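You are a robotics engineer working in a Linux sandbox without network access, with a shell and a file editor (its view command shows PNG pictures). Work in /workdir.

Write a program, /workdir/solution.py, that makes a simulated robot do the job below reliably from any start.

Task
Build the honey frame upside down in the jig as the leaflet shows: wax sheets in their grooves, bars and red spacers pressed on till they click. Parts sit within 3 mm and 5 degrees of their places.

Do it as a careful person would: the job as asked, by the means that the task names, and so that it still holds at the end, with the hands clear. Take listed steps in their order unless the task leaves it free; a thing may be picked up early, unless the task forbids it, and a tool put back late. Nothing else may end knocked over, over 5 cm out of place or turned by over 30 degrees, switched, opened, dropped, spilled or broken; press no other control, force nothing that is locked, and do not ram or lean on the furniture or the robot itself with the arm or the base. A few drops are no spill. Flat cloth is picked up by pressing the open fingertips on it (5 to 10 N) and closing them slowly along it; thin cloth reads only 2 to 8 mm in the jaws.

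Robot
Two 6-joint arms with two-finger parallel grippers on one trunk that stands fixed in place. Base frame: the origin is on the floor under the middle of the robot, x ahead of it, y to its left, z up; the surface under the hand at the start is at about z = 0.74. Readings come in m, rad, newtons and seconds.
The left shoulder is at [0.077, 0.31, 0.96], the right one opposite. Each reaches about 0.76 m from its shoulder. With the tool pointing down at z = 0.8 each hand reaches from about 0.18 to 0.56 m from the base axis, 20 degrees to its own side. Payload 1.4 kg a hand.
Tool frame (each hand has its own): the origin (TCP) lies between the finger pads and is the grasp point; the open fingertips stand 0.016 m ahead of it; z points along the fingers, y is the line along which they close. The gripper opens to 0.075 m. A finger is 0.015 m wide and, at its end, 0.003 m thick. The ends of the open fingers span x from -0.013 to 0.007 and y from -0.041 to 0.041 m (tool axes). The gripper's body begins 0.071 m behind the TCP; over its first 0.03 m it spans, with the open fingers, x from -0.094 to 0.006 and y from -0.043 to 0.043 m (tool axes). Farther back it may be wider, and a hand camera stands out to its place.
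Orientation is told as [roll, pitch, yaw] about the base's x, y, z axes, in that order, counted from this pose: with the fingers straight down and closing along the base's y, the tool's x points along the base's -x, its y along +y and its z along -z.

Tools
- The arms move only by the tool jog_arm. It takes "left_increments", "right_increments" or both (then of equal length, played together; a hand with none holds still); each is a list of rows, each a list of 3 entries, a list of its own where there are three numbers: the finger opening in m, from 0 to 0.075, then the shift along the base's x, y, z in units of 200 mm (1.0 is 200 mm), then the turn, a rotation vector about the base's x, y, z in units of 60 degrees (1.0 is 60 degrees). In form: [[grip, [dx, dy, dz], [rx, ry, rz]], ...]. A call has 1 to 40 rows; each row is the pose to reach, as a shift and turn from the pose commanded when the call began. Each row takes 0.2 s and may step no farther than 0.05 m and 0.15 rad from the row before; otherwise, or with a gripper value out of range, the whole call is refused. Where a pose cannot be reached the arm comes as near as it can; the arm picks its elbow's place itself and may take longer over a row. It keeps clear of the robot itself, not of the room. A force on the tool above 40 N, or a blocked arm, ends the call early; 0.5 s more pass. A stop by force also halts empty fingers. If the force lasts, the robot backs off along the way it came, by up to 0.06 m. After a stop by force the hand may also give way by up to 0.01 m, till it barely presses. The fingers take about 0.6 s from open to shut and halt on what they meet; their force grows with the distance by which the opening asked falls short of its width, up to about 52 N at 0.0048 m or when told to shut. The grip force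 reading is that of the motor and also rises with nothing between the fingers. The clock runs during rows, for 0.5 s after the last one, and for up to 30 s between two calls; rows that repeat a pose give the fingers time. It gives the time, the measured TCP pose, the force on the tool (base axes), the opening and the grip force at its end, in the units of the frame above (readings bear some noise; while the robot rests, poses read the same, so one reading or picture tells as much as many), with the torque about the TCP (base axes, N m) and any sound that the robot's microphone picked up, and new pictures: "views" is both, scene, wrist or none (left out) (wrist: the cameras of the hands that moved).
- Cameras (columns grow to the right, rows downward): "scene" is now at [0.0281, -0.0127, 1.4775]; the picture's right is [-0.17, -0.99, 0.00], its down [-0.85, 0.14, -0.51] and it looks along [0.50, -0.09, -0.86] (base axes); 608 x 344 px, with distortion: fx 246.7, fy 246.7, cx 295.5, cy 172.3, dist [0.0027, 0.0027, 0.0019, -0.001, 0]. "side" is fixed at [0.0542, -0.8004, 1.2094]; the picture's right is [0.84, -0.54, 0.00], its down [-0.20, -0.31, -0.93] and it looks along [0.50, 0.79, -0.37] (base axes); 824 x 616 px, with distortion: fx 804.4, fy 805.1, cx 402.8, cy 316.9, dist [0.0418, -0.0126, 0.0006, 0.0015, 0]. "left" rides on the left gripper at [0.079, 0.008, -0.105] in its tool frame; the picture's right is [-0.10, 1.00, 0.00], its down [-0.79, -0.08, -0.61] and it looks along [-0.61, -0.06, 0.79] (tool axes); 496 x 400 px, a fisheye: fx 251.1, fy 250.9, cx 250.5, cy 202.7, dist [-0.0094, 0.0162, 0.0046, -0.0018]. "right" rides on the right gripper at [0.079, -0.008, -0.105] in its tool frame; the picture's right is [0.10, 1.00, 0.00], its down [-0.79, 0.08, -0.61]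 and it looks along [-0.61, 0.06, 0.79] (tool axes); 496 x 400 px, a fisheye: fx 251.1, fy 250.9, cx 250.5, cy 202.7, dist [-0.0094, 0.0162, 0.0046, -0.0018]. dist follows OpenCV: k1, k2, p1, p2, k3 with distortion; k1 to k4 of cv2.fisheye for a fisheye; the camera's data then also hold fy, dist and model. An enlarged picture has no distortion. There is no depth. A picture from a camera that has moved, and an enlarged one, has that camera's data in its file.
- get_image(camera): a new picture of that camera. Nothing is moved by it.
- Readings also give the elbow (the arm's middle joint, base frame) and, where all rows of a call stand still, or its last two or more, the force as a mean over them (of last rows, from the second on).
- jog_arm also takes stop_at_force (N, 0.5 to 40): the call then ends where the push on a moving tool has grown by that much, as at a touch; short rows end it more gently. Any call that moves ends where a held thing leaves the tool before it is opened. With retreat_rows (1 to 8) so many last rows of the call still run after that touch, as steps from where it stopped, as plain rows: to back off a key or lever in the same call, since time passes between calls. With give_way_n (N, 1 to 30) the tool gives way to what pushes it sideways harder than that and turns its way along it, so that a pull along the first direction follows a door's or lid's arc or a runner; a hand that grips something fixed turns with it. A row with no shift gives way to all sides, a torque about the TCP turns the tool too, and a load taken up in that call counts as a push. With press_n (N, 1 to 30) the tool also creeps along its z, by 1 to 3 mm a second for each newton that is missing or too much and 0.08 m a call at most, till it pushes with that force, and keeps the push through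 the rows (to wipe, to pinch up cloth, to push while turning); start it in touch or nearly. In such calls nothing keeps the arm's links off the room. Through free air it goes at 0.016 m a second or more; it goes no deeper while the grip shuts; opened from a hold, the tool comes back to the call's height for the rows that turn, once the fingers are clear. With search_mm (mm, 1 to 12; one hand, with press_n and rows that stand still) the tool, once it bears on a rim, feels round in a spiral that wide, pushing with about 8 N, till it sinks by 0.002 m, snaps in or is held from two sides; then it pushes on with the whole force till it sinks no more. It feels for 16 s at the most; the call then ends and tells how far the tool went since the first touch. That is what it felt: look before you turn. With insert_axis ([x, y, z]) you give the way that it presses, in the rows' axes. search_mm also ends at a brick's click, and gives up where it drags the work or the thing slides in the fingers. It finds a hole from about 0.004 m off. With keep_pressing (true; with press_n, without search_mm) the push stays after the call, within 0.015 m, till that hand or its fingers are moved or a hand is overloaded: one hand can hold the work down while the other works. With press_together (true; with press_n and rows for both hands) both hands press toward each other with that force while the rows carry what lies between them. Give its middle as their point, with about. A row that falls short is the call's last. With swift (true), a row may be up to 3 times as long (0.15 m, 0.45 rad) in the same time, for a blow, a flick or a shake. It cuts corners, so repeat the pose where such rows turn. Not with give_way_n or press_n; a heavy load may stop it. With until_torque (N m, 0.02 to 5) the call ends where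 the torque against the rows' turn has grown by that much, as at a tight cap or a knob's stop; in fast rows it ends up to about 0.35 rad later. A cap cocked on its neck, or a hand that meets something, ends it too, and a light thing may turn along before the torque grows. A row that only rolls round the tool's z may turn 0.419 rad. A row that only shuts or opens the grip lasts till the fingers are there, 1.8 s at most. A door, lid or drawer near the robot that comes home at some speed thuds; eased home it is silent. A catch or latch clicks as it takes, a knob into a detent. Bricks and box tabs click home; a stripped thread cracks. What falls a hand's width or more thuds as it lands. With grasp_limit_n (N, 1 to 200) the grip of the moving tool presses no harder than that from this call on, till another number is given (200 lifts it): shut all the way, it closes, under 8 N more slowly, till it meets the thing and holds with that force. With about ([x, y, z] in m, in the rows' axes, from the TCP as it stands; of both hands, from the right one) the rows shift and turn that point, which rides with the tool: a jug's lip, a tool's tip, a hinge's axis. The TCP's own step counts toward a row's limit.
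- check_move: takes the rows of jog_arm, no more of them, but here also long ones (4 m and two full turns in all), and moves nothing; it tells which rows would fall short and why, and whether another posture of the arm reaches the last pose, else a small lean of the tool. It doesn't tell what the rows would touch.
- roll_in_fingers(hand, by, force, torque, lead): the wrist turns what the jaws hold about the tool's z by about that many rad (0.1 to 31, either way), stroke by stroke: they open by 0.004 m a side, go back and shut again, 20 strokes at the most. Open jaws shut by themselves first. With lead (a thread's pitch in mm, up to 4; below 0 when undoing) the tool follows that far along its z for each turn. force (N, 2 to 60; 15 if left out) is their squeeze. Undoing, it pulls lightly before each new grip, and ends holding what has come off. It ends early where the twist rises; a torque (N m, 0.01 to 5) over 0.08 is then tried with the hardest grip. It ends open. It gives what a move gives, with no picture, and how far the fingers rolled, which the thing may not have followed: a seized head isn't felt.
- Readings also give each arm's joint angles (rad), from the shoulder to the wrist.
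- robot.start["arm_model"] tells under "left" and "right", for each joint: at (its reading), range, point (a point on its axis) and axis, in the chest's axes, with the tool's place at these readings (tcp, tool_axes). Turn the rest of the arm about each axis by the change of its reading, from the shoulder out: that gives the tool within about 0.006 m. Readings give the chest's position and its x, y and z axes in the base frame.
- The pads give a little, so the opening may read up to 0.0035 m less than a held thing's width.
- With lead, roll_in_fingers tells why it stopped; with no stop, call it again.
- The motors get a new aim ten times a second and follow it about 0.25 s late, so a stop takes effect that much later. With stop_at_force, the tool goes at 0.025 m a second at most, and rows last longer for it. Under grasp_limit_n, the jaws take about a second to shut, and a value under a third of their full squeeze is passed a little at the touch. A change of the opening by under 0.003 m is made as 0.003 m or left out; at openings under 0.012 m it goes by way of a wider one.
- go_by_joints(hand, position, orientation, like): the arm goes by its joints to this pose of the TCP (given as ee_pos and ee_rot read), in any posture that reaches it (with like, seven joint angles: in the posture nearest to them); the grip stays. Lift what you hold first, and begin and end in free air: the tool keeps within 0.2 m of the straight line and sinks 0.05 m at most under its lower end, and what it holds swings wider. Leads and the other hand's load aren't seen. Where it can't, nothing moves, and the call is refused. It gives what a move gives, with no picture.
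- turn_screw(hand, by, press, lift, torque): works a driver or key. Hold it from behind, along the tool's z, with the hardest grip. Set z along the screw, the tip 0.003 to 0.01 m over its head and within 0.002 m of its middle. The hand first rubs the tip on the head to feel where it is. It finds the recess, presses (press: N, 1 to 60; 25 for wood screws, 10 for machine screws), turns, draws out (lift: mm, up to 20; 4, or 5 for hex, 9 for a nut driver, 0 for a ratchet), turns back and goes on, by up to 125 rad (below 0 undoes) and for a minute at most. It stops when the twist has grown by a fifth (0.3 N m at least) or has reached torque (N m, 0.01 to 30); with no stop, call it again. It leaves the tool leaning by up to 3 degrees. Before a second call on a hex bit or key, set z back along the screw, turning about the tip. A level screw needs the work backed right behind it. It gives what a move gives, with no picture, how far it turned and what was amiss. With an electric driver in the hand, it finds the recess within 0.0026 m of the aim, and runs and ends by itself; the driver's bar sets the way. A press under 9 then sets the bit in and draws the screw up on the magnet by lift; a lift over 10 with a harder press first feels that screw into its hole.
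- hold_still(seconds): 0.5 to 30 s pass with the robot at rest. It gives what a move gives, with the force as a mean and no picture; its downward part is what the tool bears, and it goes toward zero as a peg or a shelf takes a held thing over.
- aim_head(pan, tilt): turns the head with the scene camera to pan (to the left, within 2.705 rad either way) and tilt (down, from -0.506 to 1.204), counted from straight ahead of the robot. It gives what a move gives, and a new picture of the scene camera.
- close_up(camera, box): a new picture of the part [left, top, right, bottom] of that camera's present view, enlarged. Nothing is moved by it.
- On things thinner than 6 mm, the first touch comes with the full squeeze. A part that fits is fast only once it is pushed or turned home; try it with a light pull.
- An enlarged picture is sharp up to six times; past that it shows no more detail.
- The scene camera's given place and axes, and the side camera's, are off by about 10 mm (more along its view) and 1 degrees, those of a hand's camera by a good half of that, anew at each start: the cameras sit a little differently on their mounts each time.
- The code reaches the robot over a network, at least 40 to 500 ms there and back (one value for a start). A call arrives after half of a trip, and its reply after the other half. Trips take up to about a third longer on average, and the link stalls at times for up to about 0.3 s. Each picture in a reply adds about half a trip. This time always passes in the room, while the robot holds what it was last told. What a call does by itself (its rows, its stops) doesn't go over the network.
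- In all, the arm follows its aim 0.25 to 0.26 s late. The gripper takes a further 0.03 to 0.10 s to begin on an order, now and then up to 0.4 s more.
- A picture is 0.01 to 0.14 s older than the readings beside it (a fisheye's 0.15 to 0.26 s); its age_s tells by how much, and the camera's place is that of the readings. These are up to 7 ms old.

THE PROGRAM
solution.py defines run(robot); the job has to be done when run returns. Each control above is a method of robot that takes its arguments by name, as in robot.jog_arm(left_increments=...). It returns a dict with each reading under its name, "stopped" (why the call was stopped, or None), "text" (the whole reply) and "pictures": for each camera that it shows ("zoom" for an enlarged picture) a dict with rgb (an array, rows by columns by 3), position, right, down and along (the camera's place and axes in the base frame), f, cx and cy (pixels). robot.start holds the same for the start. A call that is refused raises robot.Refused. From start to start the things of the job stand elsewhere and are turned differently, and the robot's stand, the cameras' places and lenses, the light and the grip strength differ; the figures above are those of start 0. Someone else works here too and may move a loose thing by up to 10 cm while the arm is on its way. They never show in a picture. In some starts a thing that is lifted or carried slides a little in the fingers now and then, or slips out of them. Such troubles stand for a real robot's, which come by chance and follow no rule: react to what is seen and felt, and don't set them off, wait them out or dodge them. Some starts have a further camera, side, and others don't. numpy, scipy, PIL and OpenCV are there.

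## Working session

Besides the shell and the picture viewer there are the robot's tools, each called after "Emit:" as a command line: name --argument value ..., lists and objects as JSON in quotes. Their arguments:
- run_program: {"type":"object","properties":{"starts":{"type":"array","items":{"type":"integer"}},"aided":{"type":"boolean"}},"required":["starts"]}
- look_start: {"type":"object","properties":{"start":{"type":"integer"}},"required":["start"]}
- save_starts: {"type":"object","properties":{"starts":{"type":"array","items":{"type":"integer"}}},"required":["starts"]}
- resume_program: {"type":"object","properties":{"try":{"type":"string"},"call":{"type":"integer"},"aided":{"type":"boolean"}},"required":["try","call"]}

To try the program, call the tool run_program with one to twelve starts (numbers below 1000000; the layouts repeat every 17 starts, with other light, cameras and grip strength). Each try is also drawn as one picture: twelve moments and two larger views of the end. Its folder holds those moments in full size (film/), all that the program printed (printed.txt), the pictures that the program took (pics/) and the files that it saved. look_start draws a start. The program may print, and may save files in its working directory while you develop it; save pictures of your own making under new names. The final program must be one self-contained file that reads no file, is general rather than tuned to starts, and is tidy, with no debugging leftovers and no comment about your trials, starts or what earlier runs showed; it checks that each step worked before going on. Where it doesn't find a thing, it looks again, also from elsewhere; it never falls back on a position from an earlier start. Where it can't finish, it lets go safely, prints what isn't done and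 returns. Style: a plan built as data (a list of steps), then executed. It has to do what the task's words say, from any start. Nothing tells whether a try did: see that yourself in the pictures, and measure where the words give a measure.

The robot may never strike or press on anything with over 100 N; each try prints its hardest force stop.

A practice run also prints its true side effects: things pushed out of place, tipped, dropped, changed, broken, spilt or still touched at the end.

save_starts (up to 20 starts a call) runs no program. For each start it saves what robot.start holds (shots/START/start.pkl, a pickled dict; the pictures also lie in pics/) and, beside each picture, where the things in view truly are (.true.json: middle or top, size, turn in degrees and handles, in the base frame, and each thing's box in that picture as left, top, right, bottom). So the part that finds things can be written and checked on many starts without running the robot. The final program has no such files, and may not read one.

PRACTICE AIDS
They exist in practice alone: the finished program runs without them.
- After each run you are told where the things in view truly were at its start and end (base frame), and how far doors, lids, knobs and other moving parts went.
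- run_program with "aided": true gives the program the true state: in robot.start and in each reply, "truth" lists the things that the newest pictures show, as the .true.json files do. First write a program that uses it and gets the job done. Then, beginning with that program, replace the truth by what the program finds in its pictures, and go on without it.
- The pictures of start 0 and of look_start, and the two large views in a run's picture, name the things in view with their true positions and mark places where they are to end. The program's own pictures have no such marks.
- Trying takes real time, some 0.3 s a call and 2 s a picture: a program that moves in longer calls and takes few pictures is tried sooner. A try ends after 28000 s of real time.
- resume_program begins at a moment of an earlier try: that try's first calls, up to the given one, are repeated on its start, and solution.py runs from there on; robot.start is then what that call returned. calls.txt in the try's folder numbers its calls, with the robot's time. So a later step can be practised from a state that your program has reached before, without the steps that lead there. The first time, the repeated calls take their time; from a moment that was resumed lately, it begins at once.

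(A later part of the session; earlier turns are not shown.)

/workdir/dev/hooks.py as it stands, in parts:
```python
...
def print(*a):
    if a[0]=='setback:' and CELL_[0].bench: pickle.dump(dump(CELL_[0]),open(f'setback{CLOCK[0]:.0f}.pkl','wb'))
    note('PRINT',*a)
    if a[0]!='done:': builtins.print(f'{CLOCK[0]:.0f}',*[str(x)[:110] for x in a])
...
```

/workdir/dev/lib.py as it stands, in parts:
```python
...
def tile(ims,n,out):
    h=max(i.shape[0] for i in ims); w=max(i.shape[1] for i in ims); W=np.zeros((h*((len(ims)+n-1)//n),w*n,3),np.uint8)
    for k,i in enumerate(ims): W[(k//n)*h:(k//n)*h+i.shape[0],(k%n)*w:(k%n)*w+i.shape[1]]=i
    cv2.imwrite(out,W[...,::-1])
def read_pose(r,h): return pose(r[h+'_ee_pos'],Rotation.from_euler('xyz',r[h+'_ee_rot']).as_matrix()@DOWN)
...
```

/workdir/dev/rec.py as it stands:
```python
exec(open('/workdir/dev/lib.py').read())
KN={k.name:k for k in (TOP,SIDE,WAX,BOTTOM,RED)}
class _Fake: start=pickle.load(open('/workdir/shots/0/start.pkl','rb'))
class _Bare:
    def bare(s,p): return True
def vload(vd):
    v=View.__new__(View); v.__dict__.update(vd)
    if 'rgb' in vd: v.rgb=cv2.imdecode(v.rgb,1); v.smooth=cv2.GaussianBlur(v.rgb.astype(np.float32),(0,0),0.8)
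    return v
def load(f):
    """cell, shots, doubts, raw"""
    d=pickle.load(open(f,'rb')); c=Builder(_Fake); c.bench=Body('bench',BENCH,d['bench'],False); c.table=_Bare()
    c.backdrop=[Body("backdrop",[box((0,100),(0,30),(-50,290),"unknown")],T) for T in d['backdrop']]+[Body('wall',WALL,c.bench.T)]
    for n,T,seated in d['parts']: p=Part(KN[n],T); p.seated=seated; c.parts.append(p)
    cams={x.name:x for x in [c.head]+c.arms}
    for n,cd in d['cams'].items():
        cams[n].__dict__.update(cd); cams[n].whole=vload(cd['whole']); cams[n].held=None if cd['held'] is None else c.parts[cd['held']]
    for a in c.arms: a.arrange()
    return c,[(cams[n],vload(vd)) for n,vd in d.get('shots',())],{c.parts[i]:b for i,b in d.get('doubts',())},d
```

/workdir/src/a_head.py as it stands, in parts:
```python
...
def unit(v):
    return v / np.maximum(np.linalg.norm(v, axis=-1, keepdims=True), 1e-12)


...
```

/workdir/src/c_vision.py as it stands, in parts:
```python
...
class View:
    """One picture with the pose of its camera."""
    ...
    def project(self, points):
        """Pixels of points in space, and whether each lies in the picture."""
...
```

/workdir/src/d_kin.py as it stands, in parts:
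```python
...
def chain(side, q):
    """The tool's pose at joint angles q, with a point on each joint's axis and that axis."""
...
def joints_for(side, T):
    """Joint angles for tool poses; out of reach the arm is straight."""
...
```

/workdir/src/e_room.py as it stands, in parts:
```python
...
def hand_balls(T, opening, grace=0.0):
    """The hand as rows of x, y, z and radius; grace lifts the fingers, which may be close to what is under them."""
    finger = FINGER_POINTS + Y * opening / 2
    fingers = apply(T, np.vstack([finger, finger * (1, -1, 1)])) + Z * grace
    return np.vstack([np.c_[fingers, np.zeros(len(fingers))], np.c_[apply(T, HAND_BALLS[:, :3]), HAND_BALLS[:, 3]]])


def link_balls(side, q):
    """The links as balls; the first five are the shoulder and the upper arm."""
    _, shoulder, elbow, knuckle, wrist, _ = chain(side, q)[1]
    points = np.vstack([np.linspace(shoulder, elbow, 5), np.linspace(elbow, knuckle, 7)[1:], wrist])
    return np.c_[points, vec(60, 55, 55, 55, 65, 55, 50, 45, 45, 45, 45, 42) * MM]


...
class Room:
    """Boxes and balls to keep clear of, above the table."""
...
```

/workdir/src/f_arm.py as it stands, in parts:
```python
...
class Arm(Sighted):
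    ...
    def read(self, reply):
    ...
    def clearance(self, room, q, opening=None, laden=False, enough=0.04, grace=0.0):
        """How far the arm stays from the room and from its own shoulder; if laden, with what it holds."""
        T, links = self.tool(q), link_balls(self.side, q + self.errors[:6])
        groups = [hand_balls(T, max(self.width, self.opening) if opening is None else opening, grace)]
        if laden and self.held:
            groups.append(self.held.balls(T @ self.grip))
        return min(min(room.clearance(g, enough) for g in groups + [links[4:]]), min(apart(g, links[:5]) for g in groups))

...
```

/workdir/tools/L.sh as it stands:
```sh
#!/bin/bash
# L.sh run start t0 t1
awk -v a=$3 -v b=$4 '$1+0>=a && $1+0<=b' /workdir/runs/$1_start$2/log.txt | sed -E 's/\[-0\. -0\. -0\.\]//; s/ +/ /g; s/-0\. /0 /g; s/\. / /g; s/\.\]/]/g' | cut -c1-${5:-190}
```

```bash
cd /workdir; cat > /tmp/a.py <<'E'
exec(open('/workdir/dev/rec.py').read())
for f,n in (('025_start15/v047.pkl',0),('025_start11/v077.pkl',1),('025_start4/v061.pkl',1)):
    c,sh,db,raw=load('/workdir/runs/'+f); a=c.arms[n]
    q=a.q+a.errors[:6]; T,pts,ax=chain(a.side,q)
    print(f,a.q, 'bench',c.bench.T[:3,3]); print(pts*1e3); print('tool',a.T[:3,3]*1e3,'z',a.T[:3,2],'x',a.T[:3,0])
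    room=Room([c.bench]+[p for p in c.parts if p.seated])
    lb=link_balls(a.side,q)
    print('link clr',np.array([room.clearance(b[None],0.2) for b in lb])*1e3)
    hb=hand_balls(a.T,a.width); print('hand',room.clearance(hb,0.2)*1e3)
E
python3 /tmp/a.py; cat start0/pics/000_side.json | head -40; python3 - <<'E'
import pickle
d=pickle.load(open('/workdir/shots/0/start.pkl','rb')); print(d['arm_model'])
E
```

```text
025_start15/v047.pkl [-0.22  0.65  0.35 -0.96 -0.63  1.24] bench [0.46 0.07 0.74]
[[  60.    300.    960.  ]
 [  79.54  295.73  960.  ]
 [ 234.77  261.76 1170.82]
 [ 411.83  223.03  995.39]
 [ 412.12  222.97  921.39]
 [ 412.12  222.97  921.39]]
tool [357.97  98.94 810.22] z [-0.11 -0.55 -0.83] x [-0.47 -0.7   0.53]
link clr [160.   200.   200.   200.   200.   200.   200.   177.21 136.69  97.05  59.31   5.1 ]
hand 9.301521070598763
025_start11/v077.pkl [ 0.09  0.56  0.59 -1.33  0.64 -1.67] bench [ 0.48 -0.13  0.74]
[[  60.   -300.    960.  ]
 [  79.92 -298.23  960.  ]
 [ 220.4  -285.78 1183.17]
 [ 372.46 -272.31  982.37]
 [ 384.37 -271.25  909.35]
 [ 384.37 -271.25  909.35]]
tool [ 410.78 -134.53  803.06] z [ 0.09  0.57 -0.82] x [-0.06  0.82  0.57]
link clr [160.   200.   200.   200.   200.   200.   200.   200.   162.03 120.98  80.57  42.98]
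hand 10.909427374116127
025_start4/v061.pkl [ 0.8   1.   -0.35 -0.77  0.45 -1.7 ] bench [ 0.45 -0.03  0.74]
[[  60.   -300.    960.  ]
 [  73.97 -285.68  960.  ]
 [ 228.4  -127.4  1104.2 ]
 [ 389.64   37.85 1002.62]
 [ 393.83   42.14  928.87]
 [ 393.83   42.14  928.87]]
tool [329.63 131.28 796.93] z [-0.24  0.33 -0.91] x [-0.58  0.71  0.41]
link clr [160.   200.   200.   200.   200.   200.   187.78 159.49 129.33 103.33  74.45  21.66]
hand 18.01842898841744
{"position": [0.0542, -0.8004, 1.2094], "right": [0.8444, -0.5357, 0.0], "down": [-0.196, -0.309, -0.9306], "along": [0.4985, 0.7858, -0.3659], "f": 804.4, "cx": 402.8, "cy": 316.9, "fy": 805.1, "dist": [0.0418, -0.0126, 0.0006, 0.0015, 0], "model": "radial", "age_s": 0.118}{'left': {'at': [-0.51766, 0.10158, 0.0, 1.79245, 1.25297, 1.58528, -0.51313], 'range': [[-2.58309, 3.01942], [-1.53589, 2.05949], [0.0, 0.0], [0.03491, 3.05433], [-1.53589, 1.53589], [0.03491, 3.10669], [-2.05949, 2.05949]], 'point': [[0.06, 0.3, -0.0409], [0.0774, 0.3099, 0.0], [0.0774, 0.3099, 0.0], [0.1007, 0.3231, 0.2626], [0.3191, 0.4475, 0.2417], [0.3531, 0.4669, 0.1675], [0.3183, 0.4477, 0.1324]], 'axis': [[0.0, 0.0, -1.0], [-0.4948, 0.869, 0.0], [0.0, 0.0, 0.0], [-0.4948, 0.869, 0.0], [-0.4948, 0.869, 0.0], [0.869, 0.4948, -0.0055], [0.012, -0.0099, 0.9999]], 'slides': [False, False, False, False, False, False, False], 'tcp': [0.2727, 0.4488, 0.0019], 'tool_axes': [[-0.9999, -0.0046, 0.0119], [-0.0045, 0.9999, 0.01], [-0.012, 0.0099, -0.9999]]}, 'right': {'at': [0.48573, 0.18361, 0.0, 1.48894, 1.4652, 1.56434, 0.48119], 'range': [[-2.58309, 3.01942], [-1.53589, 2.05949], [0.0, 0.0], [0.03491, 3.05433], [-1.53589, 1.53589], [0.03491, 3.10669], [-2.05949, 2.05949]], 'point': [[0.06, -0.3, -0.0409], [0.0777, -0.2906, 0.0], [0.0777, -0.2906, 0.0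], [0.1203, -0.2681, 0.2596], [0.3412, -0.1515, 0.2944], [0.3764, -0.133, 0.2205], [0.3415, -0.1511, 0.1851]], 'axis': [[0.0, 0.0, 1.0], [-0.4668, 0.8843, 0.0], [0.0, 0.0, 0.0], [-0.4668, 0.8843, 0.0], [-0.4668, 0.8843, 0.0], [-0.8843, -0.4668, -0.0039], [0.0004, 0.0076, -1.0]], 'slides': [False, False, False, False, False, False, False], 'tcp': [0.2976, -0.1503, 0.0541], 'tool_axes': [[-1.0, -0.0046, -0.0004], [-0.0046, 1.0, 0.0076], [0.0004, 0.0076, -1.0]]}}
```

View /workdir/runs/025_start15/film/09_937s.png

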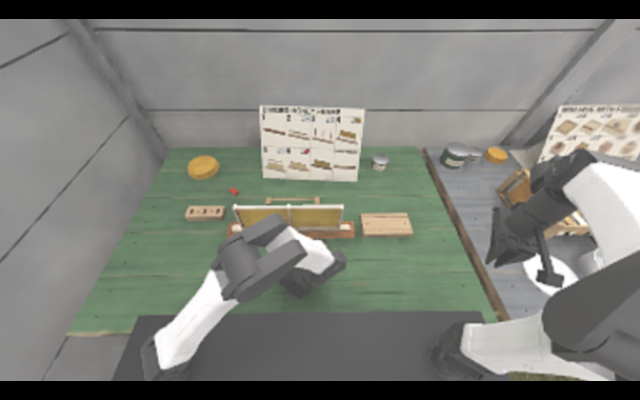

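```bash
cd /workdir; cat > /tmp/a.py <<'E'
exec(open('/workdir/dev/lib.py').read())
ims=[]
for s in range(17):
    st=pickle.load(open(f'/workdir/shots/{s}/start.pkl','rb'))
    if 'side' not in st['pictures']: continue
    v=View(st['pictures']['side'])
    for name,side in (('right',-1),('left',1)):
        q=joints_for(side,read_pose(st,name)); T,pts,ax=chain(side,q)
        uv,ins=v.project(pts)
        print(s,name,uv[3:5].round().tolist(),ins[2:5], round(float(np.abs(ax[4]@unit(pts[4]-v.T[:3,3]))),2))
E
python3 /tmp/a.py
```

```text
0 right [[269.0, -64.0], [275.0, 37.0]] [False False  True] 0.78
0 left [[79.0, 3.0], [87.0, 60.0]] [False  True  True] 0.66
1 right [[365.0, 88.0], [366.0, 148.0]] [ True  True  True] 0.62
1 left [[216.0, 112.0], [218.0, 152.0]] [ True  True  True] 0.62
2 right [[441.0, 91.0], [441.0, 172.0]] [ True  True  True] 0.02
2 left [[195.0, 106.0], [197.0, 146.0]] [ True  True  True] 0.78
3 right [[284.0, 2.0], [287.0, 88.0]] [False False  True] 0.82
3 left [[82.0, 33.0], [86.0, 87.0]] [False  True  True] 0.74
4 right [[267.0, 12.0], [274.0, 100.0]] [False  True  True] 0.47
4 left [[243.0, -14.0], [247.0, 37.0]] [False False  True] 0.51
5 right [[553.0, 223.0], [549.0, 274.0]] [ True  True  True] 0.41
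5 left [[220.0, 138.0], [222.0, 173.0]] [ True  True  True] 0.93
6 right [[383.0, 169.0], [383.0, 211.0]] [ True  True  True] 0.84
6 left [[246.0, 172.0], [247.0, 204.0]] [ True  True  True] 0.78
7 right [[-4.0, -128.0], [11.0, 23.0]] [False False  True] 0.82
7 left [[298.0, 48.0], [299.0, 96.0]] [ True  True  True] 0.47
8 right [[299.0, -57.0], [303.0, 40.0]] [False False  True] 0.78
8 left [[112.0, -40.0], [118.0, 18.0]] [False False  True] 0.72
9 right [[263.0, -17.0], [270.0, 71.0]] [False False  True] 0.68
9 left [[249.0, -28.0], [254.0, 39.0]] [False False  True] 0.18
10 right [[403.0, 1.0], [404.0, 85.0]] [False False  True] 0.18
10 left [[556.0, -47.0], [552.0, 3.0]] [False False  True] 0.17
11 right [[210.0, -69.0], [220.0, 29.0]] [False False  True] 0.64
11 left [[93.0, -66.0], [103.0, -8.0]] [False False False] 0.55
12 right [[350.0, -37.0], [351.0, 60.0]] [False False  True] 0.39
12 left [[230.0, 43.0], [232.0, 93.0]] [ True  True  True] 0.5
13 right [[214.0, -29.0], [224.0, 61.0]] [False False  True] 0.68
13 left [[185.0, -58.0], [192.0, -4.0]] [False False False] 0.61
14 right [[275.0, -15.0], [280.0, 75.0]] [False False  True] 0.7
14 left [[142.0, -15.0], [148.0, 39.0]] [False False  True] 0.62
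15 right [[237.0, -70.0], [242.0, 26.0]] [False False  True] 0.82
15 left [[151.0, 46.0], [154.0, 101.0]] [False  True  True] 0.71
16 right [[279.0, -93.0], [283.0, 4.0]] [False False  True] 0.73
16 left [[130.0, 46.0], [134.0, 99.0]] [False  True  True] 0.65
```

```bash
cd /workdir; cat > /tmp/a.py <<'E'
exec(open('/workdir/dev/lib.py').read())
ims=[]
for s,name,side in ((2,'right',-1),(5,'right',-1),(1,'right',-1),(6,'right',-1)):
    st=pickle.load(open(f'/workdir/shots/{s}/start.pkl','rb'))
    v=View(st['pictures']['side'])
    q=joints_for(side,read_pose(st,name)); T,pts,ax=chain(side,q)
    S=2.2; im=cv2.resize(np.clip(v.rgb*1.6,0,255).astype(np.uint8),None,fx=S,fy=S,interpolation=cv2.INTER_CUBIC)
    B=np.vstack([link_balls(side,q),hand_balls(T,0.075)[-40:]])
    for b in B:
        uv=(v.project(b[:3])[0][0]+.5)*S; r=b[3]/((b[:3]-v.T[:3,3])@v.T[:3,2])*v.f[0]*S
        cv2.circle(im,tuple(uv.astype(int)),int(r),(0,255,0),1)
    for d in range(0,121,20):
        uv=(v.project(pts[4]+ax[4]*d*MM)[0][0]+.5)*S; cv2.circle(im,tuple(uv.astype(int)),3,(255,0,0),-1)
    c=((v.project(pts[4])[0][0])*S).astype(int); im=np.pad(im,((400,400),(400,400),(0,0)))
    ims.append(im[c[1]+400-330:c[1]+400+300,c[0]+400-400:c[0]+400+280])
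tile(ims,2,'/tmp/o.png')
E
python3 /tmp/a.py
```

```text
(no output)
```

View /tmp/o.png

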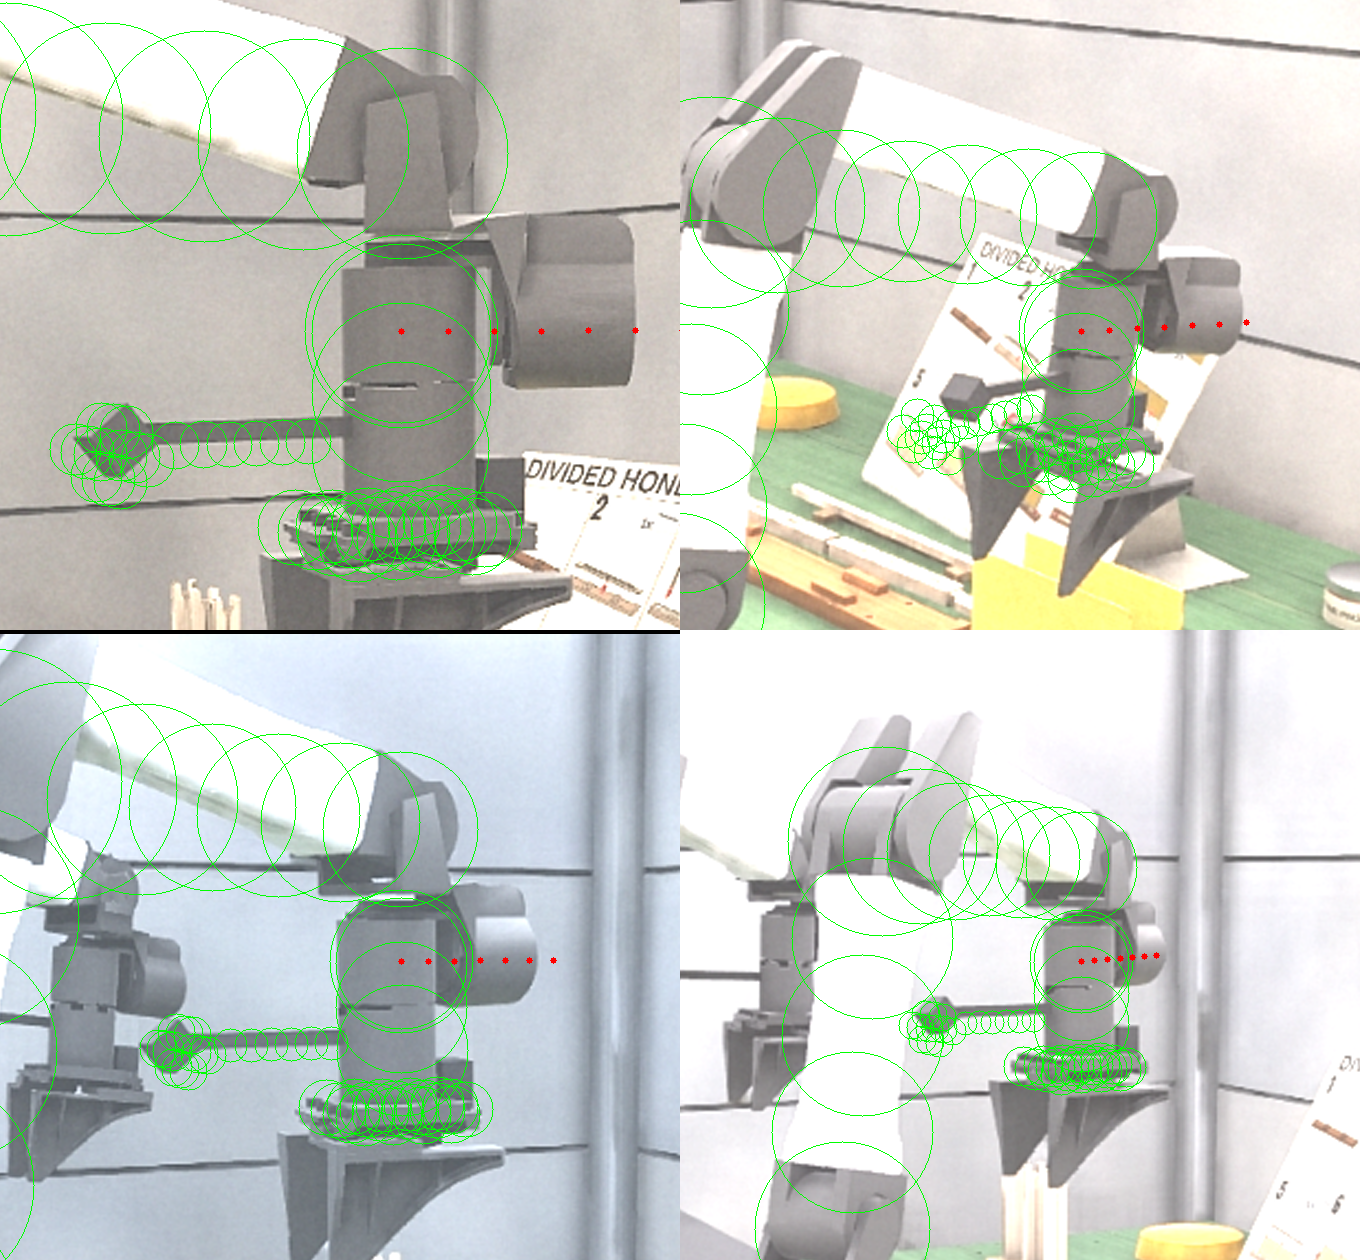

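```bash
cd /workdir; for s in 3 4 6 8 10 11 12 15; do echo -n "$s: "; grep -h "steady" runs/025_start$s/log.txt | sed -E 's/.*steady ([lr]).*miss([0-9.]+).* ([0-9]+)s$/\1\2\/\3/' | tr '\n' ' '; echo; done; tools/L.sh 025 8 60 200 210 | head -40
```

```text
3: r2.5/5 r1.2/8 r2.7/13 r1.1/6 l1.0/7 l1.6/14 l0.4/6 l0.9/10 r1.9/15 l1.3/5 l1.2/15 l1.7/13 l1.9/13 l0.5/9 l1.2/13 l1.4/5 l1.1/15 l2.4/13 l0.6/13 l0.4/6 r2.2/5 r0.6/4 r1.8/5 r0.9/5 r1.4/8 r1.7/9 r1.7/5 r0.8/8 r1.2/5 l1.5/5 l1.1/4 l0.5/6 l1.9/5 l0.6/8 
4: l2.6/5 l1.1/4 l1.2/13 l2.3/5 l0.7/11 l2.1/14 r0.7/5 r0.8/8 l0.8/5 l1.3/15 l0.9/6 l1.3/13 l1.0/13 l1.0/6 l0.9/13 l0.4/6 l0.5/6 l1.8/5 l1.1/4 l0.8/5 r0.8/5 r0.9/4 r1.1/6 r1.0/13 r0.8/5 r1.0/4 r0.8/6 r2.3/5 r1.1/4 r1.2/10 r1.3/6 r1.0/5 r0.7/4 r1.1/5 r0.7/4 l1.6/5 l0.6/4 l0.4/6 r4.2/8 r23.3/15 r3.5/8 r23.1/15 r5.5/15 
6: l2.0/4 l1.4/4 l4.0/12 l3.0/11 l2.7/4 l0.7/4 l2.5/13 l1.1/13 r1.9/4 r1.0/4 l2.9/4 l0.5/11 l0.6/4 l1.3/4 l3.0/14 l0.6/11 r0.6/4 r1.0/4 r2.0/15 r1.7/4 r1.4/4 r2.3/16 r2.5/12 r2.6/12 r1.1/4 l0.9/4 l1.3/4 l0.5/10 l1.1/4 l1.6/12 l1.2/4 l1.1/8 l0.9/4 l1.1/4 l1.9/4 r2.1/4 r0.3/4 r1.0/4 
8: l1.5/4 l0.8/7 l4.0/12 l2.8/12 l1.9/12 l0.9/8 l2.3/12 l2.0/12 l1.0/12 l0.9/12 l2.6/12 l1.1/5 l1.5/12 l2.5/12 l2.9/12 l1.9/12 l1.2/8 l1.7/5 l2.4/12 l2.2/12 l1.7/5 l1.4/8 l1.3/4 l1.5/5 
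10: r1.1/4 r0.9/4 r1.5/5 r0.8/5 r1.0/16 r2.0/12 r1.7/12 r1.3/12 r0.9/4 r0.5/7 l1.9/4 l0.7/14 l1.1/12 r0.8/4 r0.7/4 l2.2/4 l0.9/11 l1.0/12 r0.6/4 r1.1/12 r0.4/4 r0.8/4 r1.3/5 r0.7/4 r1.3/7 r0.9/5 r0.9/12 l1.6/4 l0.8/7 l0.3/5 l1.6/4 l1.5/15 l1.1/5 r1.7/4 r0.8/4 r1.2/8 r0.9/5 r0.8/4 r0.7/7 
11: r1.2/4 r1.3/7 r1.2/12 r2.9/5 r1.0/8 r2.8/12 r0.7/5 r1.0/4 r1.1/11 l2.1/5 l1.2/8 l0.6/9 l0.5/12 r2.2/4 r0.4/4 l2.0/4 l1.3/15 l0.9/5 l1.0/9 l2.0/12 l2.7/12 l1.2/5 l0.6/8 r0.3/4 r1.0/4 r1.4/5 r1.3/4 r1.2/11 r1.5/5 r0.3/5 r1.2/15 r1.2/8 r0.6/14 r0.8/4 r0.4/4 l0.9/4 r0.7/4 r0.8/4 r0.3/4 r0.6/4 l1.7/4 l1.0/7 r0.2/5 r0.8/7 r0.9/5 r0.5/4 l1.4/5 l0.7/7 l1.9/15 l0.8/5 l1.1/5 l0.3/5 l1.0/4 l1.8/5 l0.9/15 l1.3/14 r0.6/5 r0.7/11 r1.4/4 r1.3/4 r1.1/4 r0.2/4 l0.1/4 l1.0/7 r0.5/4 r0.4/4 l1.6/9 l2.5/16 l0.3/4 r0.8/4 r1.1/4 r0.9/8 r1.1/9 r0.9/4 r0.8/4 r1.1/4 r1.4/7 r0.8/4 r0.7/4 r1.0/4 r0.8/4 l1.5/4 l1.1/4 l1.0/4 l0.9/11 l0.8/4 
12: r0.9/4 r1.1/7 r2.2/12 r0.5/12 l1.9/4 l0.8/11 l0.9/8 l1.0/5 l1.1/5 r1.3/7 l1.4/11 l0.7/5 l1.4/12 l1.3/4 l0.4/7 l0.3/5 l1.1/8 r1.1/4 r1.8/15 r1.2/8 r0.9/5 r2.1/4 r0.8/8 r1.3/5 r1.6/5 r0.9/8 r1.2/5 r0.7/4 r0.7/14 l1.5/4 l1.3/14 l0.7/12 l1.0/4 l10.8/14 l1.3/4 l9.4/15 l2.0/4 l9.5/15 l0.5/8 l0.6/4 l2.5/4 r0.9/4 r0.5/5 r0.4/5 
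15: l0.8/6 l3.3/16 l4.8/14 l4.4/14 l3.3/14 l2.5/14 l0.7/6 l0.8/4 l0.7/7 l1.7/15 r2.7/6 r0.7/8 l0.4/5 l1.3/12 l0.9/6 l0.6/6 l0.4/5 l0.9/4 l0.8/14 l0.6/10 r2.9/5 r0.8/4 r1.5/10 r1.5/6 r1.4/6 r0.6/16 r1.7/6 r1.7/10 l2.4/10 l0.5/9 l0.7/15 l1.1/4 l0.5/10 l1.7/16 l3.6/6 l0.8/6 r1.1/5 r0.5/12 r1.0/7 r2.2/14 
 62.0 travel l 1 [-0.77 0.81 -0.09 -0.96 -0.3 -0.8 ] [5 -17 11 13 9 4] w44.3 F[-2.1 2.7 -0.1]
 62.0 v008 l:0.91/96 d4.2 s:0.79/49 d1.5 | top bar 0.71 0.74/171 [-89.5 -92.1 1.2 -0.2 0 -1.5] mv1.8 f4 t0.3
 66.4 steady l [-1.1 -0.7 -2.4 0.2 0.1 0 ] miss1.5 w44.3 F[-2.7 2.2 0.2] 4s
 68.3 slide l [-0.1 0.7 1.8 0.1 0.1 0.1] miss0.9 w44.3 F[0.3 -0.2 1.9]
 75.5 steady l [0.4 -0.6 1 0 0 0.2] miss0.8 w44.3 F[-1.7 1.5 -0.3] 7s
 78.8 slide l [1.6 -4 0.7 -0.5 -0.3 0 ] miss4.4 w36.3 F[3.1 -2.5 6.9]
 81.6 slide l [1.7 -2.6 0.5 -0.8 -0.1 -0.1] miss3.1 w30.4 F[1.3 0.2 2.4]
 83.2 jaws l 0 w21.7 F[1.7 -2.4 3.1] 34.2
 83.2 == grasp done TRUE [-90 -93 8] yaw -92.0 tilt 0 est [-89.5 -92.1 9.2]
 85.6 slide l [-3.7 2.1 -2.5 0.4 0.4 -0.2] miss5.1 w21.7 F[-3.5 3.8 -1.9]
 85.6 v009 l:0.94/123 d0.8 s:0.85/49 d0.5 | top bar 0.72 0.77/150 [-93.3 -88.1 17.6 0.3 0.6 -1.4] mv2.0 f4 t0.3
 85.6 == lift done TRUE [-93 -89 25] yaw -91.0 tilt 0 est [-93.2 -88.2 25.6]
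 89.9 travel l 2 [-0.5 0.88 -0.3 -0.74 -0.38 -1.05] [-4 -16 11 4 14 1] w21.7 F[-6.7 3.6 0.9]
 98.4 travel r 2 [0.53 0.36 1.11 -2.59 0.16 -1.08] [-1 -15 -7 14 -2 6] w20.5 F[0.3 1 2.3]
 98.4 v010 r:0.87/171 d5.0 l:0.58/81 d21.5 s:0.66/43 d4.2 | top bar 0.31 0.64/175 [-0.5 -17.8 50.4 0.4 2 -0.2] mv19.3 f9 t0.7
 110.3 steady l [-0.6 3.9 -0.1 0 -0.5 0 ] miss4.0 w21.7 F[3 -1.5 -0.7] 12s
 110.3 v011 r:0.74/118 d0.3 l:0.53/93 d4.2 s:0.44/59 d0.8 | top bar 0.33 0.58/234 [-1.9 0.4 33.8 -0.4 -1.1 -0.4] mv4.0 f9 t0.7
 122.2 steady l [-0.9 2.3 1 0.3 0.1 0.1] miss2.8 w21.7 F[-3 1.3 0 ] 12s
 124.6 part [0 1.5 26.4 0.3 0 0 ] w21.7 F[0.3 0.4 -0.8]
 127.0 part [0.6 2.2 25 0.4 -0.3 0.1] w21.7 F[-2.5 0.9 2.8]
 129.2 part [0.5 1.3 25.1 0.3 -0.2 -0.1] [0 0 -1.2] w21.7 F[-5.1 2.7 2.3]
 131.4 part [0.9 2.6 24.7 0.4 -0.2 0 ] [0 0 -2.4] w21.7 F[-2.4 0.7 6.4]
 133.4 part [0.9 1.1 38.8 0.1 -0.2 0.2] w21.7 F[3.1 -2.1 -1.8]
 133.4 v012 r:0.77/132 d1.7 l:0.59/71 d3.9 s:0.63/47 d0.5 | top bar 0.41 0.59/206 [1.7 -1.6 37.7 1.2 -1.3 0 ] mv3.0 f7 t0.6
 145.3 steady l [-0.8 1.2 -1.4 0.2 0.2 0.1] miss1.9 w21.7 F[0.7 -0.6 -2.4] 12s
 145.3 v013 r:0.75/117 d0.7 l:0.59/86 d2.2 s:0.65/48 d0.7 | top bar 0.35 0.55/207 [-0.5 -1.3 33.6 0.1 0.2 0.2] mv2.6 f7 t0.6
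 153.6 steady l [0.3 0.2 2.3 0.1 0 0 ] miss0.9 w21.7 F[1.6 -1.3 -1.6] 8s
 156.0 part [1 0.6 29.2 0.1 -0.1 0 ] w21.7 F[3.9 -1.5 1 ]
 158.4 part [1.9 1.3 24.7 0.3 -0.6 -0.2] w21.7 F[1.2 -0.6 2.7]
 160.6 part [1.3 -0.4 25.1 0.1 -0.6 -0.2] w21.7 F[1.9 0.6 0.6]
 162.8 part [1.6 0.6 24.7 0.1 -0.4 -0.2] [0 0 -1.2] w21.7 F[-2 0.7 3.5]
 165.0 part [2.4 1.1 24.7 0 -0.6 -0.1] [0 0 -2.4] w21.7 F[2.5 -1.9 5.3]
 167.1 part [-0.7 -0.1 39.2 -0.1 0.1 0 ] w21.7 F[-3.9 2.5 -1.1]
 167.1 v014 r:0.77/128 d0.9 l:0.62/83 d3.1 s:0.59/51 d1.4 | top bar 0.35 0.57/188 [0.3 -2.6 38.2 1.2 0.2 -0.2] mv2.8 f9 t0.7
 178.9 steady l [0.9 1.9 2.1 0.1 -0.3 0 ] miss2.3 w21.4 F[2.2 -1.5 -0.2] 12s
 178.9 v015 r:0.78/108 d0.1 l:0.59/87 d2.8 s:0.57/60 d0.3 | top bar 0.34 0.56/217 [-0.2 -0.2 33 1.5 -0.4 -0.1] mv4.8 f7 t0.6
 190.7 steady l [-0.1 1.9 -1 0 0 -0.1] miss2.0 w21.4 F[-0.3 -0.8 -0.5] 12s
 193.1 part [0.4 0.2 25.7 0.1 0.1 0.2] w21.4 F[3.4 -1.8 0 ]
 195.3 part [1.1 -1.3 24.9 0 -0.4 0 ] w21.4 F[-4.6 2.4 1.4]
 197.5 part [1.7 -1.5 24.8 -0.3 -0.5 -0.3] [0 0 -1.2] w21.4 F[0.4 -1.4 3.5]
```

```bash
cd /workdir; grep -n "#####.*spacer" runs/025_start*/log.txt | cut -c1-150; tools/L.sh 025 3 1000 1300 200 | tail -32
```

```text
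runs/025_start10/log.txt:286: 770.4 ##### spacer SEAT [0. 189.3 20. 0. 0. 0. ] l0.74@[0,0,12] w37 t25 k0 t0.2
runs/025_start10/log.txt:318: 844.3 ##### spacer via [-90. -120. 0. 0. 0. 0.] l0.11@[0,0,10] w37 t35 k0 t22.3
runs/025_start10/log.txt:341: 935.0 ##### spacer SEAT [-0. -189.3 20.  0.  0.  0. ] r0.35@[0,0,12] w37 t35 k0 t0.6
runs/025_start11/log.txt:457:1173.0 ##### spacer SEAT [0. 189.3 20. 0. 0. 0. ] l0.35@[0,0,12] w37 t50 k0 t0.3
runs/025_start11/log.txt:626:1563.2 ##### spacer via [-90. 0. 0. 0. 0. 0.] l0.03@[0,0,10] w20 t30 k0 t71.3
runs/025_start11/log.txt:647:1653.5 ##### spacer SEAT [0. -189.3 20.  0.  0.  0. ] r0.60@[0,0,12] w37 t35 k0 t0.8
runs/025_start11/log.txt:666:1691.2 ##### spacer SEAT [0. -189.3 20.  0.  0.  0. ] r0.66@[0,0,12] w37 t35 k0 t0.8
runs/025_start12/log.txt:286: 737.9 ##### spacer SEAT [-0. 189.3 20. 0. 0. 0. ] l0.30@[0,0,12] w37 t35 k0 t0.2
runs/025_start12/log.txt:320: 852.4 ##### spacer via [-90. 60. 0. 0. 0. 60.] l0.14@[0,0,9] w20 t15 k0 t29.9
runs/025_start12/log.txt:335: 931.5 ##### spacer via [-130. -60. 0. 0. 0. 150.] l0.01@[0,0,10] w20 t20 k0 t29.7
runs/025_start12/log.txt:349:1002.2 ##### spacer via [-130. -60. 0. 0. 0. 150.] l0.02@[0,0,10] w20 t25 k0 t29.6
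runs/025_start12/log.txt:364:1072.3 ##### spacer via [-90. -120. 0. 0. 0. 0.] l0.03@[0,0,12] w37 t30 k0 t15.4
runs/025_start12/log.txt:384:1135.5 ##### spacer SEAT [0. -189.3 20.  0.  0.  0. ] r0.32@[0,0,12] w37 t35 k0 t0.6
runs/025_start15/log.txt:278: 858.4 ##### spacer SEAT [0. 189.3 20. 0. 0. 0. ] l0.32@[0,0,12] w37 t35 k0 t0.5
runs/025_start15/log.txt:295: 896.2 ##### spacer SEAT [0. 189.3 20. 0. 0. 0. ] l0.32@[0,0,12] w37 t35 k0 t0.6
runs/025_start15/log.txt:311: 921.1 ##### spacer SEAT [0. 189.3 20. 0. 0. 0. ] l0.32@[0,0,12] w37 t35 k0 t0.6
runs/025_start15/log.txt:341:1011.0 ##### spacer via [-90. -240. 0. 0. 0. 0.] l0.20@[0,0,11] w20 t45 k0 t31.3
runs/025_start15/log.txt:364:1117.5 ##### spacer SEAT [0. -189.3 20.  0.  0.  0. ] r0.35@[0,0,12] w37 t35 k0 t0.5
runs/025_start3/log.txt:282: 792.4 ##### spacer SEAT [0. 189.3 20. 0. 0. 0. ] l0.35@[0,0,12] w37 t50 k0 t0.4
runs/025_start3/log.txt:314: 877.4 ##### spacer via [-90. -240. 0. 0. 0. 150.] l0.88@[0,0,11] w20 t50 k0 t59.3
runs/025_start4/log.txt:346: 932.9 ##### spacer SEAT [0. 189.3 20. 0. 0. 0. ] l0.37@[0,0,12] w37 t30 k0 t0.3
runs/025_start4/log.txt:380:1011.9 ##### spacer SEAT [0. -189.3 20.  0.  0.  0. ] r0.71@[0,0,12] w37 t25 k0 t0.7
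runs/025_start4/log.txt:407:1069.8 ##### spacer SEAT [0. -189.3 20.  0.  0.  0. ] r0.71@[0,0,12] w37 t25 k0 t0.6
runs/025_start4/log.txt:433:1125.8 ##### spacer SEAT [0. -189.3 20.  0.  0.  0. ] r0.71@[0,0,12] w37 t25 k0 t0.7
runs/025_start6/log.txt:270: 706.3 ##### spacer SEAT [-0. 189.3 20. 0. 0. 0. ] l0.34@[0,0,12] w37 t50 k0 t0.2
runs/025_start6/log.txt:324: 834.1 ##### spacer via [-90. -60. 0. 0. 0. 0.] l0.01@[0,0,12] w37 t20 k0 t19.2
runs/025_start6/log.txt:347: 902.8 ##### spacer SEAT [0. -189.3 20.  0.  0.  0. ] r0.33@[0,0,12] w37 t35 k0 t0.5
runs/025_start6/log.txt:362: 936.9 ##### spacer via [-90. -300. 0. 0. 0. 0.] r0.03@[0,-1,15] w36 t35 k0 t17.1
runs/025_start6/log.txt:393:1020.9 ##### spacer via [-90. -300. 0. 0. 0. 0.] r0.12@[0,-1,12] w36 t40 k13 t34.8
runs/025_start6/log.txt:422:1099.7 ##### spacer via [-90. -300. 0. 0. 0. 0.] r0.08@[0,-1,13] w36 t40 k12 t19.4
1014.2 jaws l 0 w19.2 F[-0.5 -0.2 0.1] 37.6
1015.6 jaws r 23 w23.2 F[0.6 -0.4 -0.3] 0.1
1015.6 PRINT setback: no hand can bring the spacer to its place
1056.1 travel l 1 [0.59 -0.04 0.22 -0.18 0 0.01] [-9 9 -17 -2 -5 -3] w19.2 F[1.9 1.7 2.4]
1056.1 PRINT NOT DONE: press on the right spacer
1056.1 END cpu 293
```

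```bash
cd /workdir; tools/L.sh 025 3 877 1000 200; tools/L.sh 025 11 1173 1570 150 | grep -v "part \[\|slide\|steady\|jaws\|travel" | head -70
```

```text
 877.4 slide l [-0.1 -0.8 2.5 -0.3 0.1 0 ] miss1.1 w50.0 F[-0.7 -1.8 -2 ]
 877.4 == let_go done TRUE [0 190 28] yaw -90.0 tilt 0 est [-0.4 190.9 28.4]
 877.4 v053 r:0.79/178 d1.0 l:0.72/167 d1.6 s:0.78/233 d0.8 | spacer 0.68 0.72/108 [-0.2 190.3 20.6 0.4 -0.1 -0.3] mv1.2 f5 t0.7
 877.4 PRINT done: press on the left spacer
 877.4 ##### spacer via [-90 -240 0 0 0 150] l0.88@[0,0,11] w20 t50 k0 t59.3
 914.2 travel l 2 [0.05 1.32 -0.91 -1.11 -0.63 -0.56] [6 -23 20 -7 -9 -3] w43.1 F[-14.4 -1.7 1.4]
 914.2 v054 l:1.00/3 d2.0 s:0.90/66 d0.2 | spacer 0.74 0.80/54 [243.2 268.7 0 0 0 -35.1] mv1.7 f3 t0.1
 919.2 steady l [-1.7 -0.8 -1.3 -0.3 0.2 -0.1] miss1.9 w43.1 F[3.9 0.1 0.1] 5s
 921.6 slide l [-1 -0.7 1.5 -0.3 0.6 -0.1] miss1.3 w43.1 F[-8.9 -0.6 2 ]
 929.8 steady l [0.1 -0.6 0.4 -0.3 -0.2 -0.3] miss0.6 w43.1 F[-4.2 -0.3 0.5] 8s
 932.0 jaws l 0 w19.2 F[2.2 0.2 -0.1] 38.0
 932.0 == grasp done TRUE [242 268 8] yaw 44.0 tilt 1 est [243.2 268.7 7.4]
 934.5 slide l [-0.3 -0.6 3.6 -0.1 -0.2 0 ] miss1.3 w19.2 F[-1.7 0.8 -0.5]
 934.5 v055 l:0.00/0 d2.1 s:0.83/28 d0.5 | spacer 0.79 0.90/29 [242.4 266.8 23.9 0.5 0.5 -46.5] mv1.5 f2 t0.1
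 934.5 == lift done TRUE [242 267 31] yaw 44.0 tilt 0 est [242.4 266.7 31.3]
 934.5 PRINT setback: the spacer cannot be brought there as it is held
 936.7 jaws l 0 w19.2 F[0.8 -0.2 -0.5] 38.1
 938.0 jaws r 23 w23.2 F[0 -0.3 1.1] 0.1
 950.2 travel r 2 [-0.59 -0.04 0.22 -0.18 0 -0.01] [9 9 0 0 8 -11] w23.2 F[-0.8 0.8 -2.6]
 950.2 PRINT setback: no hand can bring the spacer to its place
 981.5 jaws l 0 w19.2 F[-1.2 -0.1 0.1] 37.7
 982.9 jaws r 23 w23.2 F[0.9 -0.3 -0.4] 0.1
 982.9 PRINT setback: no hand can bring the spacer to its place
1173.0 == let_go done TRUE [-1 173 90] yaw -90.0 tilt 0 est [-0.4 173.2 92.8]
1173.0 PRINT done: press on the bottom bar
1173.0 ##### spacer SEAT [0 189.3 20 0 0 0 ] l0.35@[0,0,12] w37 t50 k0 t0.3
1178.4 v059 l:0.45/56 d3.6 s:0.95/32 d0.3 | spacer 0.70 0.79/85 [-93.4 357.6 0 0 0 2.1] mv0.8 f7 t0.6
1199.3 == grasp done TRUE [-94 357 8] yaw -88.0 tilt 0 est [-93.4 357.6 7.4]
1201.8 v060 l:0.78/22 d1.7 s:0.97/31 d0.6 | spacer 0.71 0.79/86 [-93.6 358.5 21.8 -0.3 -0.3 2.1] mv1.4 f2 t0.2
1201.8 == lift done TRUE [-94 358 29] yaw -88.0 tilt 0 est [-93.6 358.5 29.2]
1218.2 v061 r:0.79/208 d2.3 l:0.66/163 d1.7 s:0.54/180 d5.2 | spacer 0.67 0.71/76 [-2.3 189.7 51.6 0.4 0 1.5] mv1.4 f7 t0.9
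1223.4 v062 r:0.62/189 d0.8 l:0.63/155 d2.0 s:0.51/148 d2.2 | spacer 0.49 0.58/92 [-2.1 188.9 34 0.5 -0.2 -0.2] mv2.4 f9 t1.0
1235.4 == put done TRUE [1 190 29] yaw -91.0 tilt 1 est [-0.8 189.3 28.6]
1245.1 == press done clicks 3 TRUE [0 190 29] yaw -90.0 tilt 1 est [-0.9 189 29.6]
1249.3 == let_go done TRUE [0 190 29] yaw -90.0 tilt 0 est [-0.9 189 29.6]
1249.3 ### press spacer [0 0 10] l0.31@[0,0,12] w37 t50 k0
1250.5 v063 l:0.74/176 d0.9 s:0.60/151 d0.6 | spacer 0.46 0.59/71 [0.2 189.9 21.9 0.6 0.2 -0.2] mv2.0 f6 t0.5
1263.2 == grasp done TRUE [0 190 30] yaw -90.0 tilt 0 est [0.2 189.8 29.3]
1273.3 == press done clicks 3 TRUE [0 191 29] yaw -90.0 tilt 0 est [-0.3 189.7 29.2]
1277.6 == let_go done TRUE [0 190 29] yaw -90.0 tilt 0 est [-0.3 189.7 29.2]
1277.6 v064 r:0.79/191 d2.1 l:0.74/177 d1.1 s:0.62/152 d1.3 | spacer 0.61 0.67/128 [-0.5 190.5 21.9 0.3 0.2 -0.2] mv0.7 f5 t0.6
1277.6 ### press spacer [0 0 10] l0.31@[0,0,12] w37 t50 k0
1280.0 v065 l:0.71/234 d0.5 s:0.66/187 d0.6 | spacer 0.51 0.65/87 [-0.4 190.6 22 0.5 0 -0.2] mv0.2 f6 t0.6
1304.2 == grasp done TRUE [1 190 29] yaw -90.0 tilt 0 est [-0.4 190.5 29.4]
1314.0 == press done clicks 3 TRUE [1 191 29] yaw -90.0 tilt 0 est [0.1 191.3 29.9]
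1318.0 == let_go done TRUE [1 191 29] yaw -90.0 tilt 0 est [0.1 191.3 29.9]
1318.0 ### press side bar [0 0 0] l0.11@[0,0,80] w22 t20 k0
1322.1 v066 l:0.67/322 d4.0 s:0.59/278 d2.0 | side bar 0.64 0.71/108 [0.1 174.1 22 0.7 0.3 -0.1] mv1.1 f6 t0.8
1344.1 == grasp done TRUE [0 173 90] yaw -90.0 tilt 0 est [0.4 173.3 92 ]
1353.0 == press done clicks 3 TRUE [0 174 91] yaw -90.0 tilt 0 est [0.1 174.5 92.7]
1359.1 == let_go done TRUE [0 174 90] yaw -90.0 tilt 0 est [0.1 174.5 92.7]
1359.1 ### press side bar [0 0 0] r0.04@[0,0,80] w22 t10 k0
1370.8 v067 r:0.73/220 d1.4 s:0.50/356 d1.1 | side bar 0.47 0.69/84 [-0.2 0.5 21.3 0.3 0.2 0.3] mv1.3 f8 t0.9
1393.0 == grasp done TRUE [0 0 90] yaw -90.0 tilt 0 est [0.1 0.1 91.3]
1405.8 == press done clicks 3 TRUE [0 0 90] yaw -90.0 tilt 0 est [0.3 0 91.6]
1412.1 == let_go done TRUE [0 0 90] yaw -90.0 tilt 0 est [0.3 0 91.6]
1412.1 ### press bottom bar [0 0 0] r0.32@[0,-20,4] w10 t10 k0
1413.3 v068 r:0.85/144 d1.3 s:0.74/260 d0.3 | bottom bar 0.83 0.90/50 [0 -2.2 152.4 0 -0.4 0 ] mv2.8 f4 t0.5
1425.6 == grasp done TRUE [0 -3 155] yaw -90.0 tilt 1 est [0 -2.2 157.3]
1441.0 == press done clicks 3 TRUE [0 -3 156] yaw -90.0 tilt 0 est [0.6 -2.2 158.1]
1445.1 == let_go done TRUE [0 -3 155] yaw -90.0 tilt 0 est [0.6 -2.2 158.1]
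1445.1 ### press bottom bar [0 -173 0] r0.27@[0,-154,8] w10 t10 k0
1454.0 v069 s:0.78/349 d0.6 | bottom bar 0.83 0.90/47 [-0.3 -2.6 152.7 0 -0.5 -0.1] mv1.2 f3 t0.3
1465.8 == grasp done TRUE [0 -3 155] yaw -90.0 tilt 0 est [-0.3 -2.6 157.6]
1480.9 == press done clicks 3 TRUE [0 -3 155] yaw -90.0 tilt 1 est [0.1 -2.7 157.6]
1484.8 == let_go done TRUE [0 -3 155] yaw -90.0 tilt 0 est [0.1 -2.7 157.6]
1484.8 ### press bottom bar [0 173 0] l0.40@[0,154,4] w10 t30 k0
1487.0 v070 l:0.78/150 d2.1 s:0.80/347 d0.2 | bottom bar 0.79 0.90/63 [0.4 -2.8 152.1 0.1 -0.4 0 ] mv0.6 f4 t0.6
1503.2 == grasp done TRUE [-2 -3 155] yaw -90.0 tilt 0 est [0.4 -2.8 157 ]
1515.0 == press done clicks 3 TRUE [-2 -2 156] yaw -90.0 tilt 0 est [0 -3.3 158.6]
1519.3 == let_go done TRUE [0 -2 155] yaw -90.0 tilt 0 est [0 -3.3 158.6]
1519.3 ### press side bar [0 0 0] r0.03@[0,0,80] w22 t10 k0
1528.2 v071 r:0.70/282 d1.0 s:0.60/359 d1.4 | side bar 0.53 0.58/131 [0.2 -174.9 21 -0.4 0.1 -0.2] mv1.4 f6 t0.6
1542.5 == grasp done TRUE [0 -173 90] yaw -90.0 tilt 0 est [0.3 -174.4 91 ]
1557.1 == press done clicks 3 TRUE [0 -173 90] yaw -90.0 tilt 0 est [-0.1 -174.9 91.1]
1563.2 == let_go done TRUE [0 -173 90] yaw -90.0 tilt 0 est [-0.1 -174.9 91.1]
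1563.2 PRINT done: press on the left spacer
1563.2 ##### spacer via [-90 0 0 0 0 0] l0.03@[0,0,10] w20 t30 k0 t71.3
```

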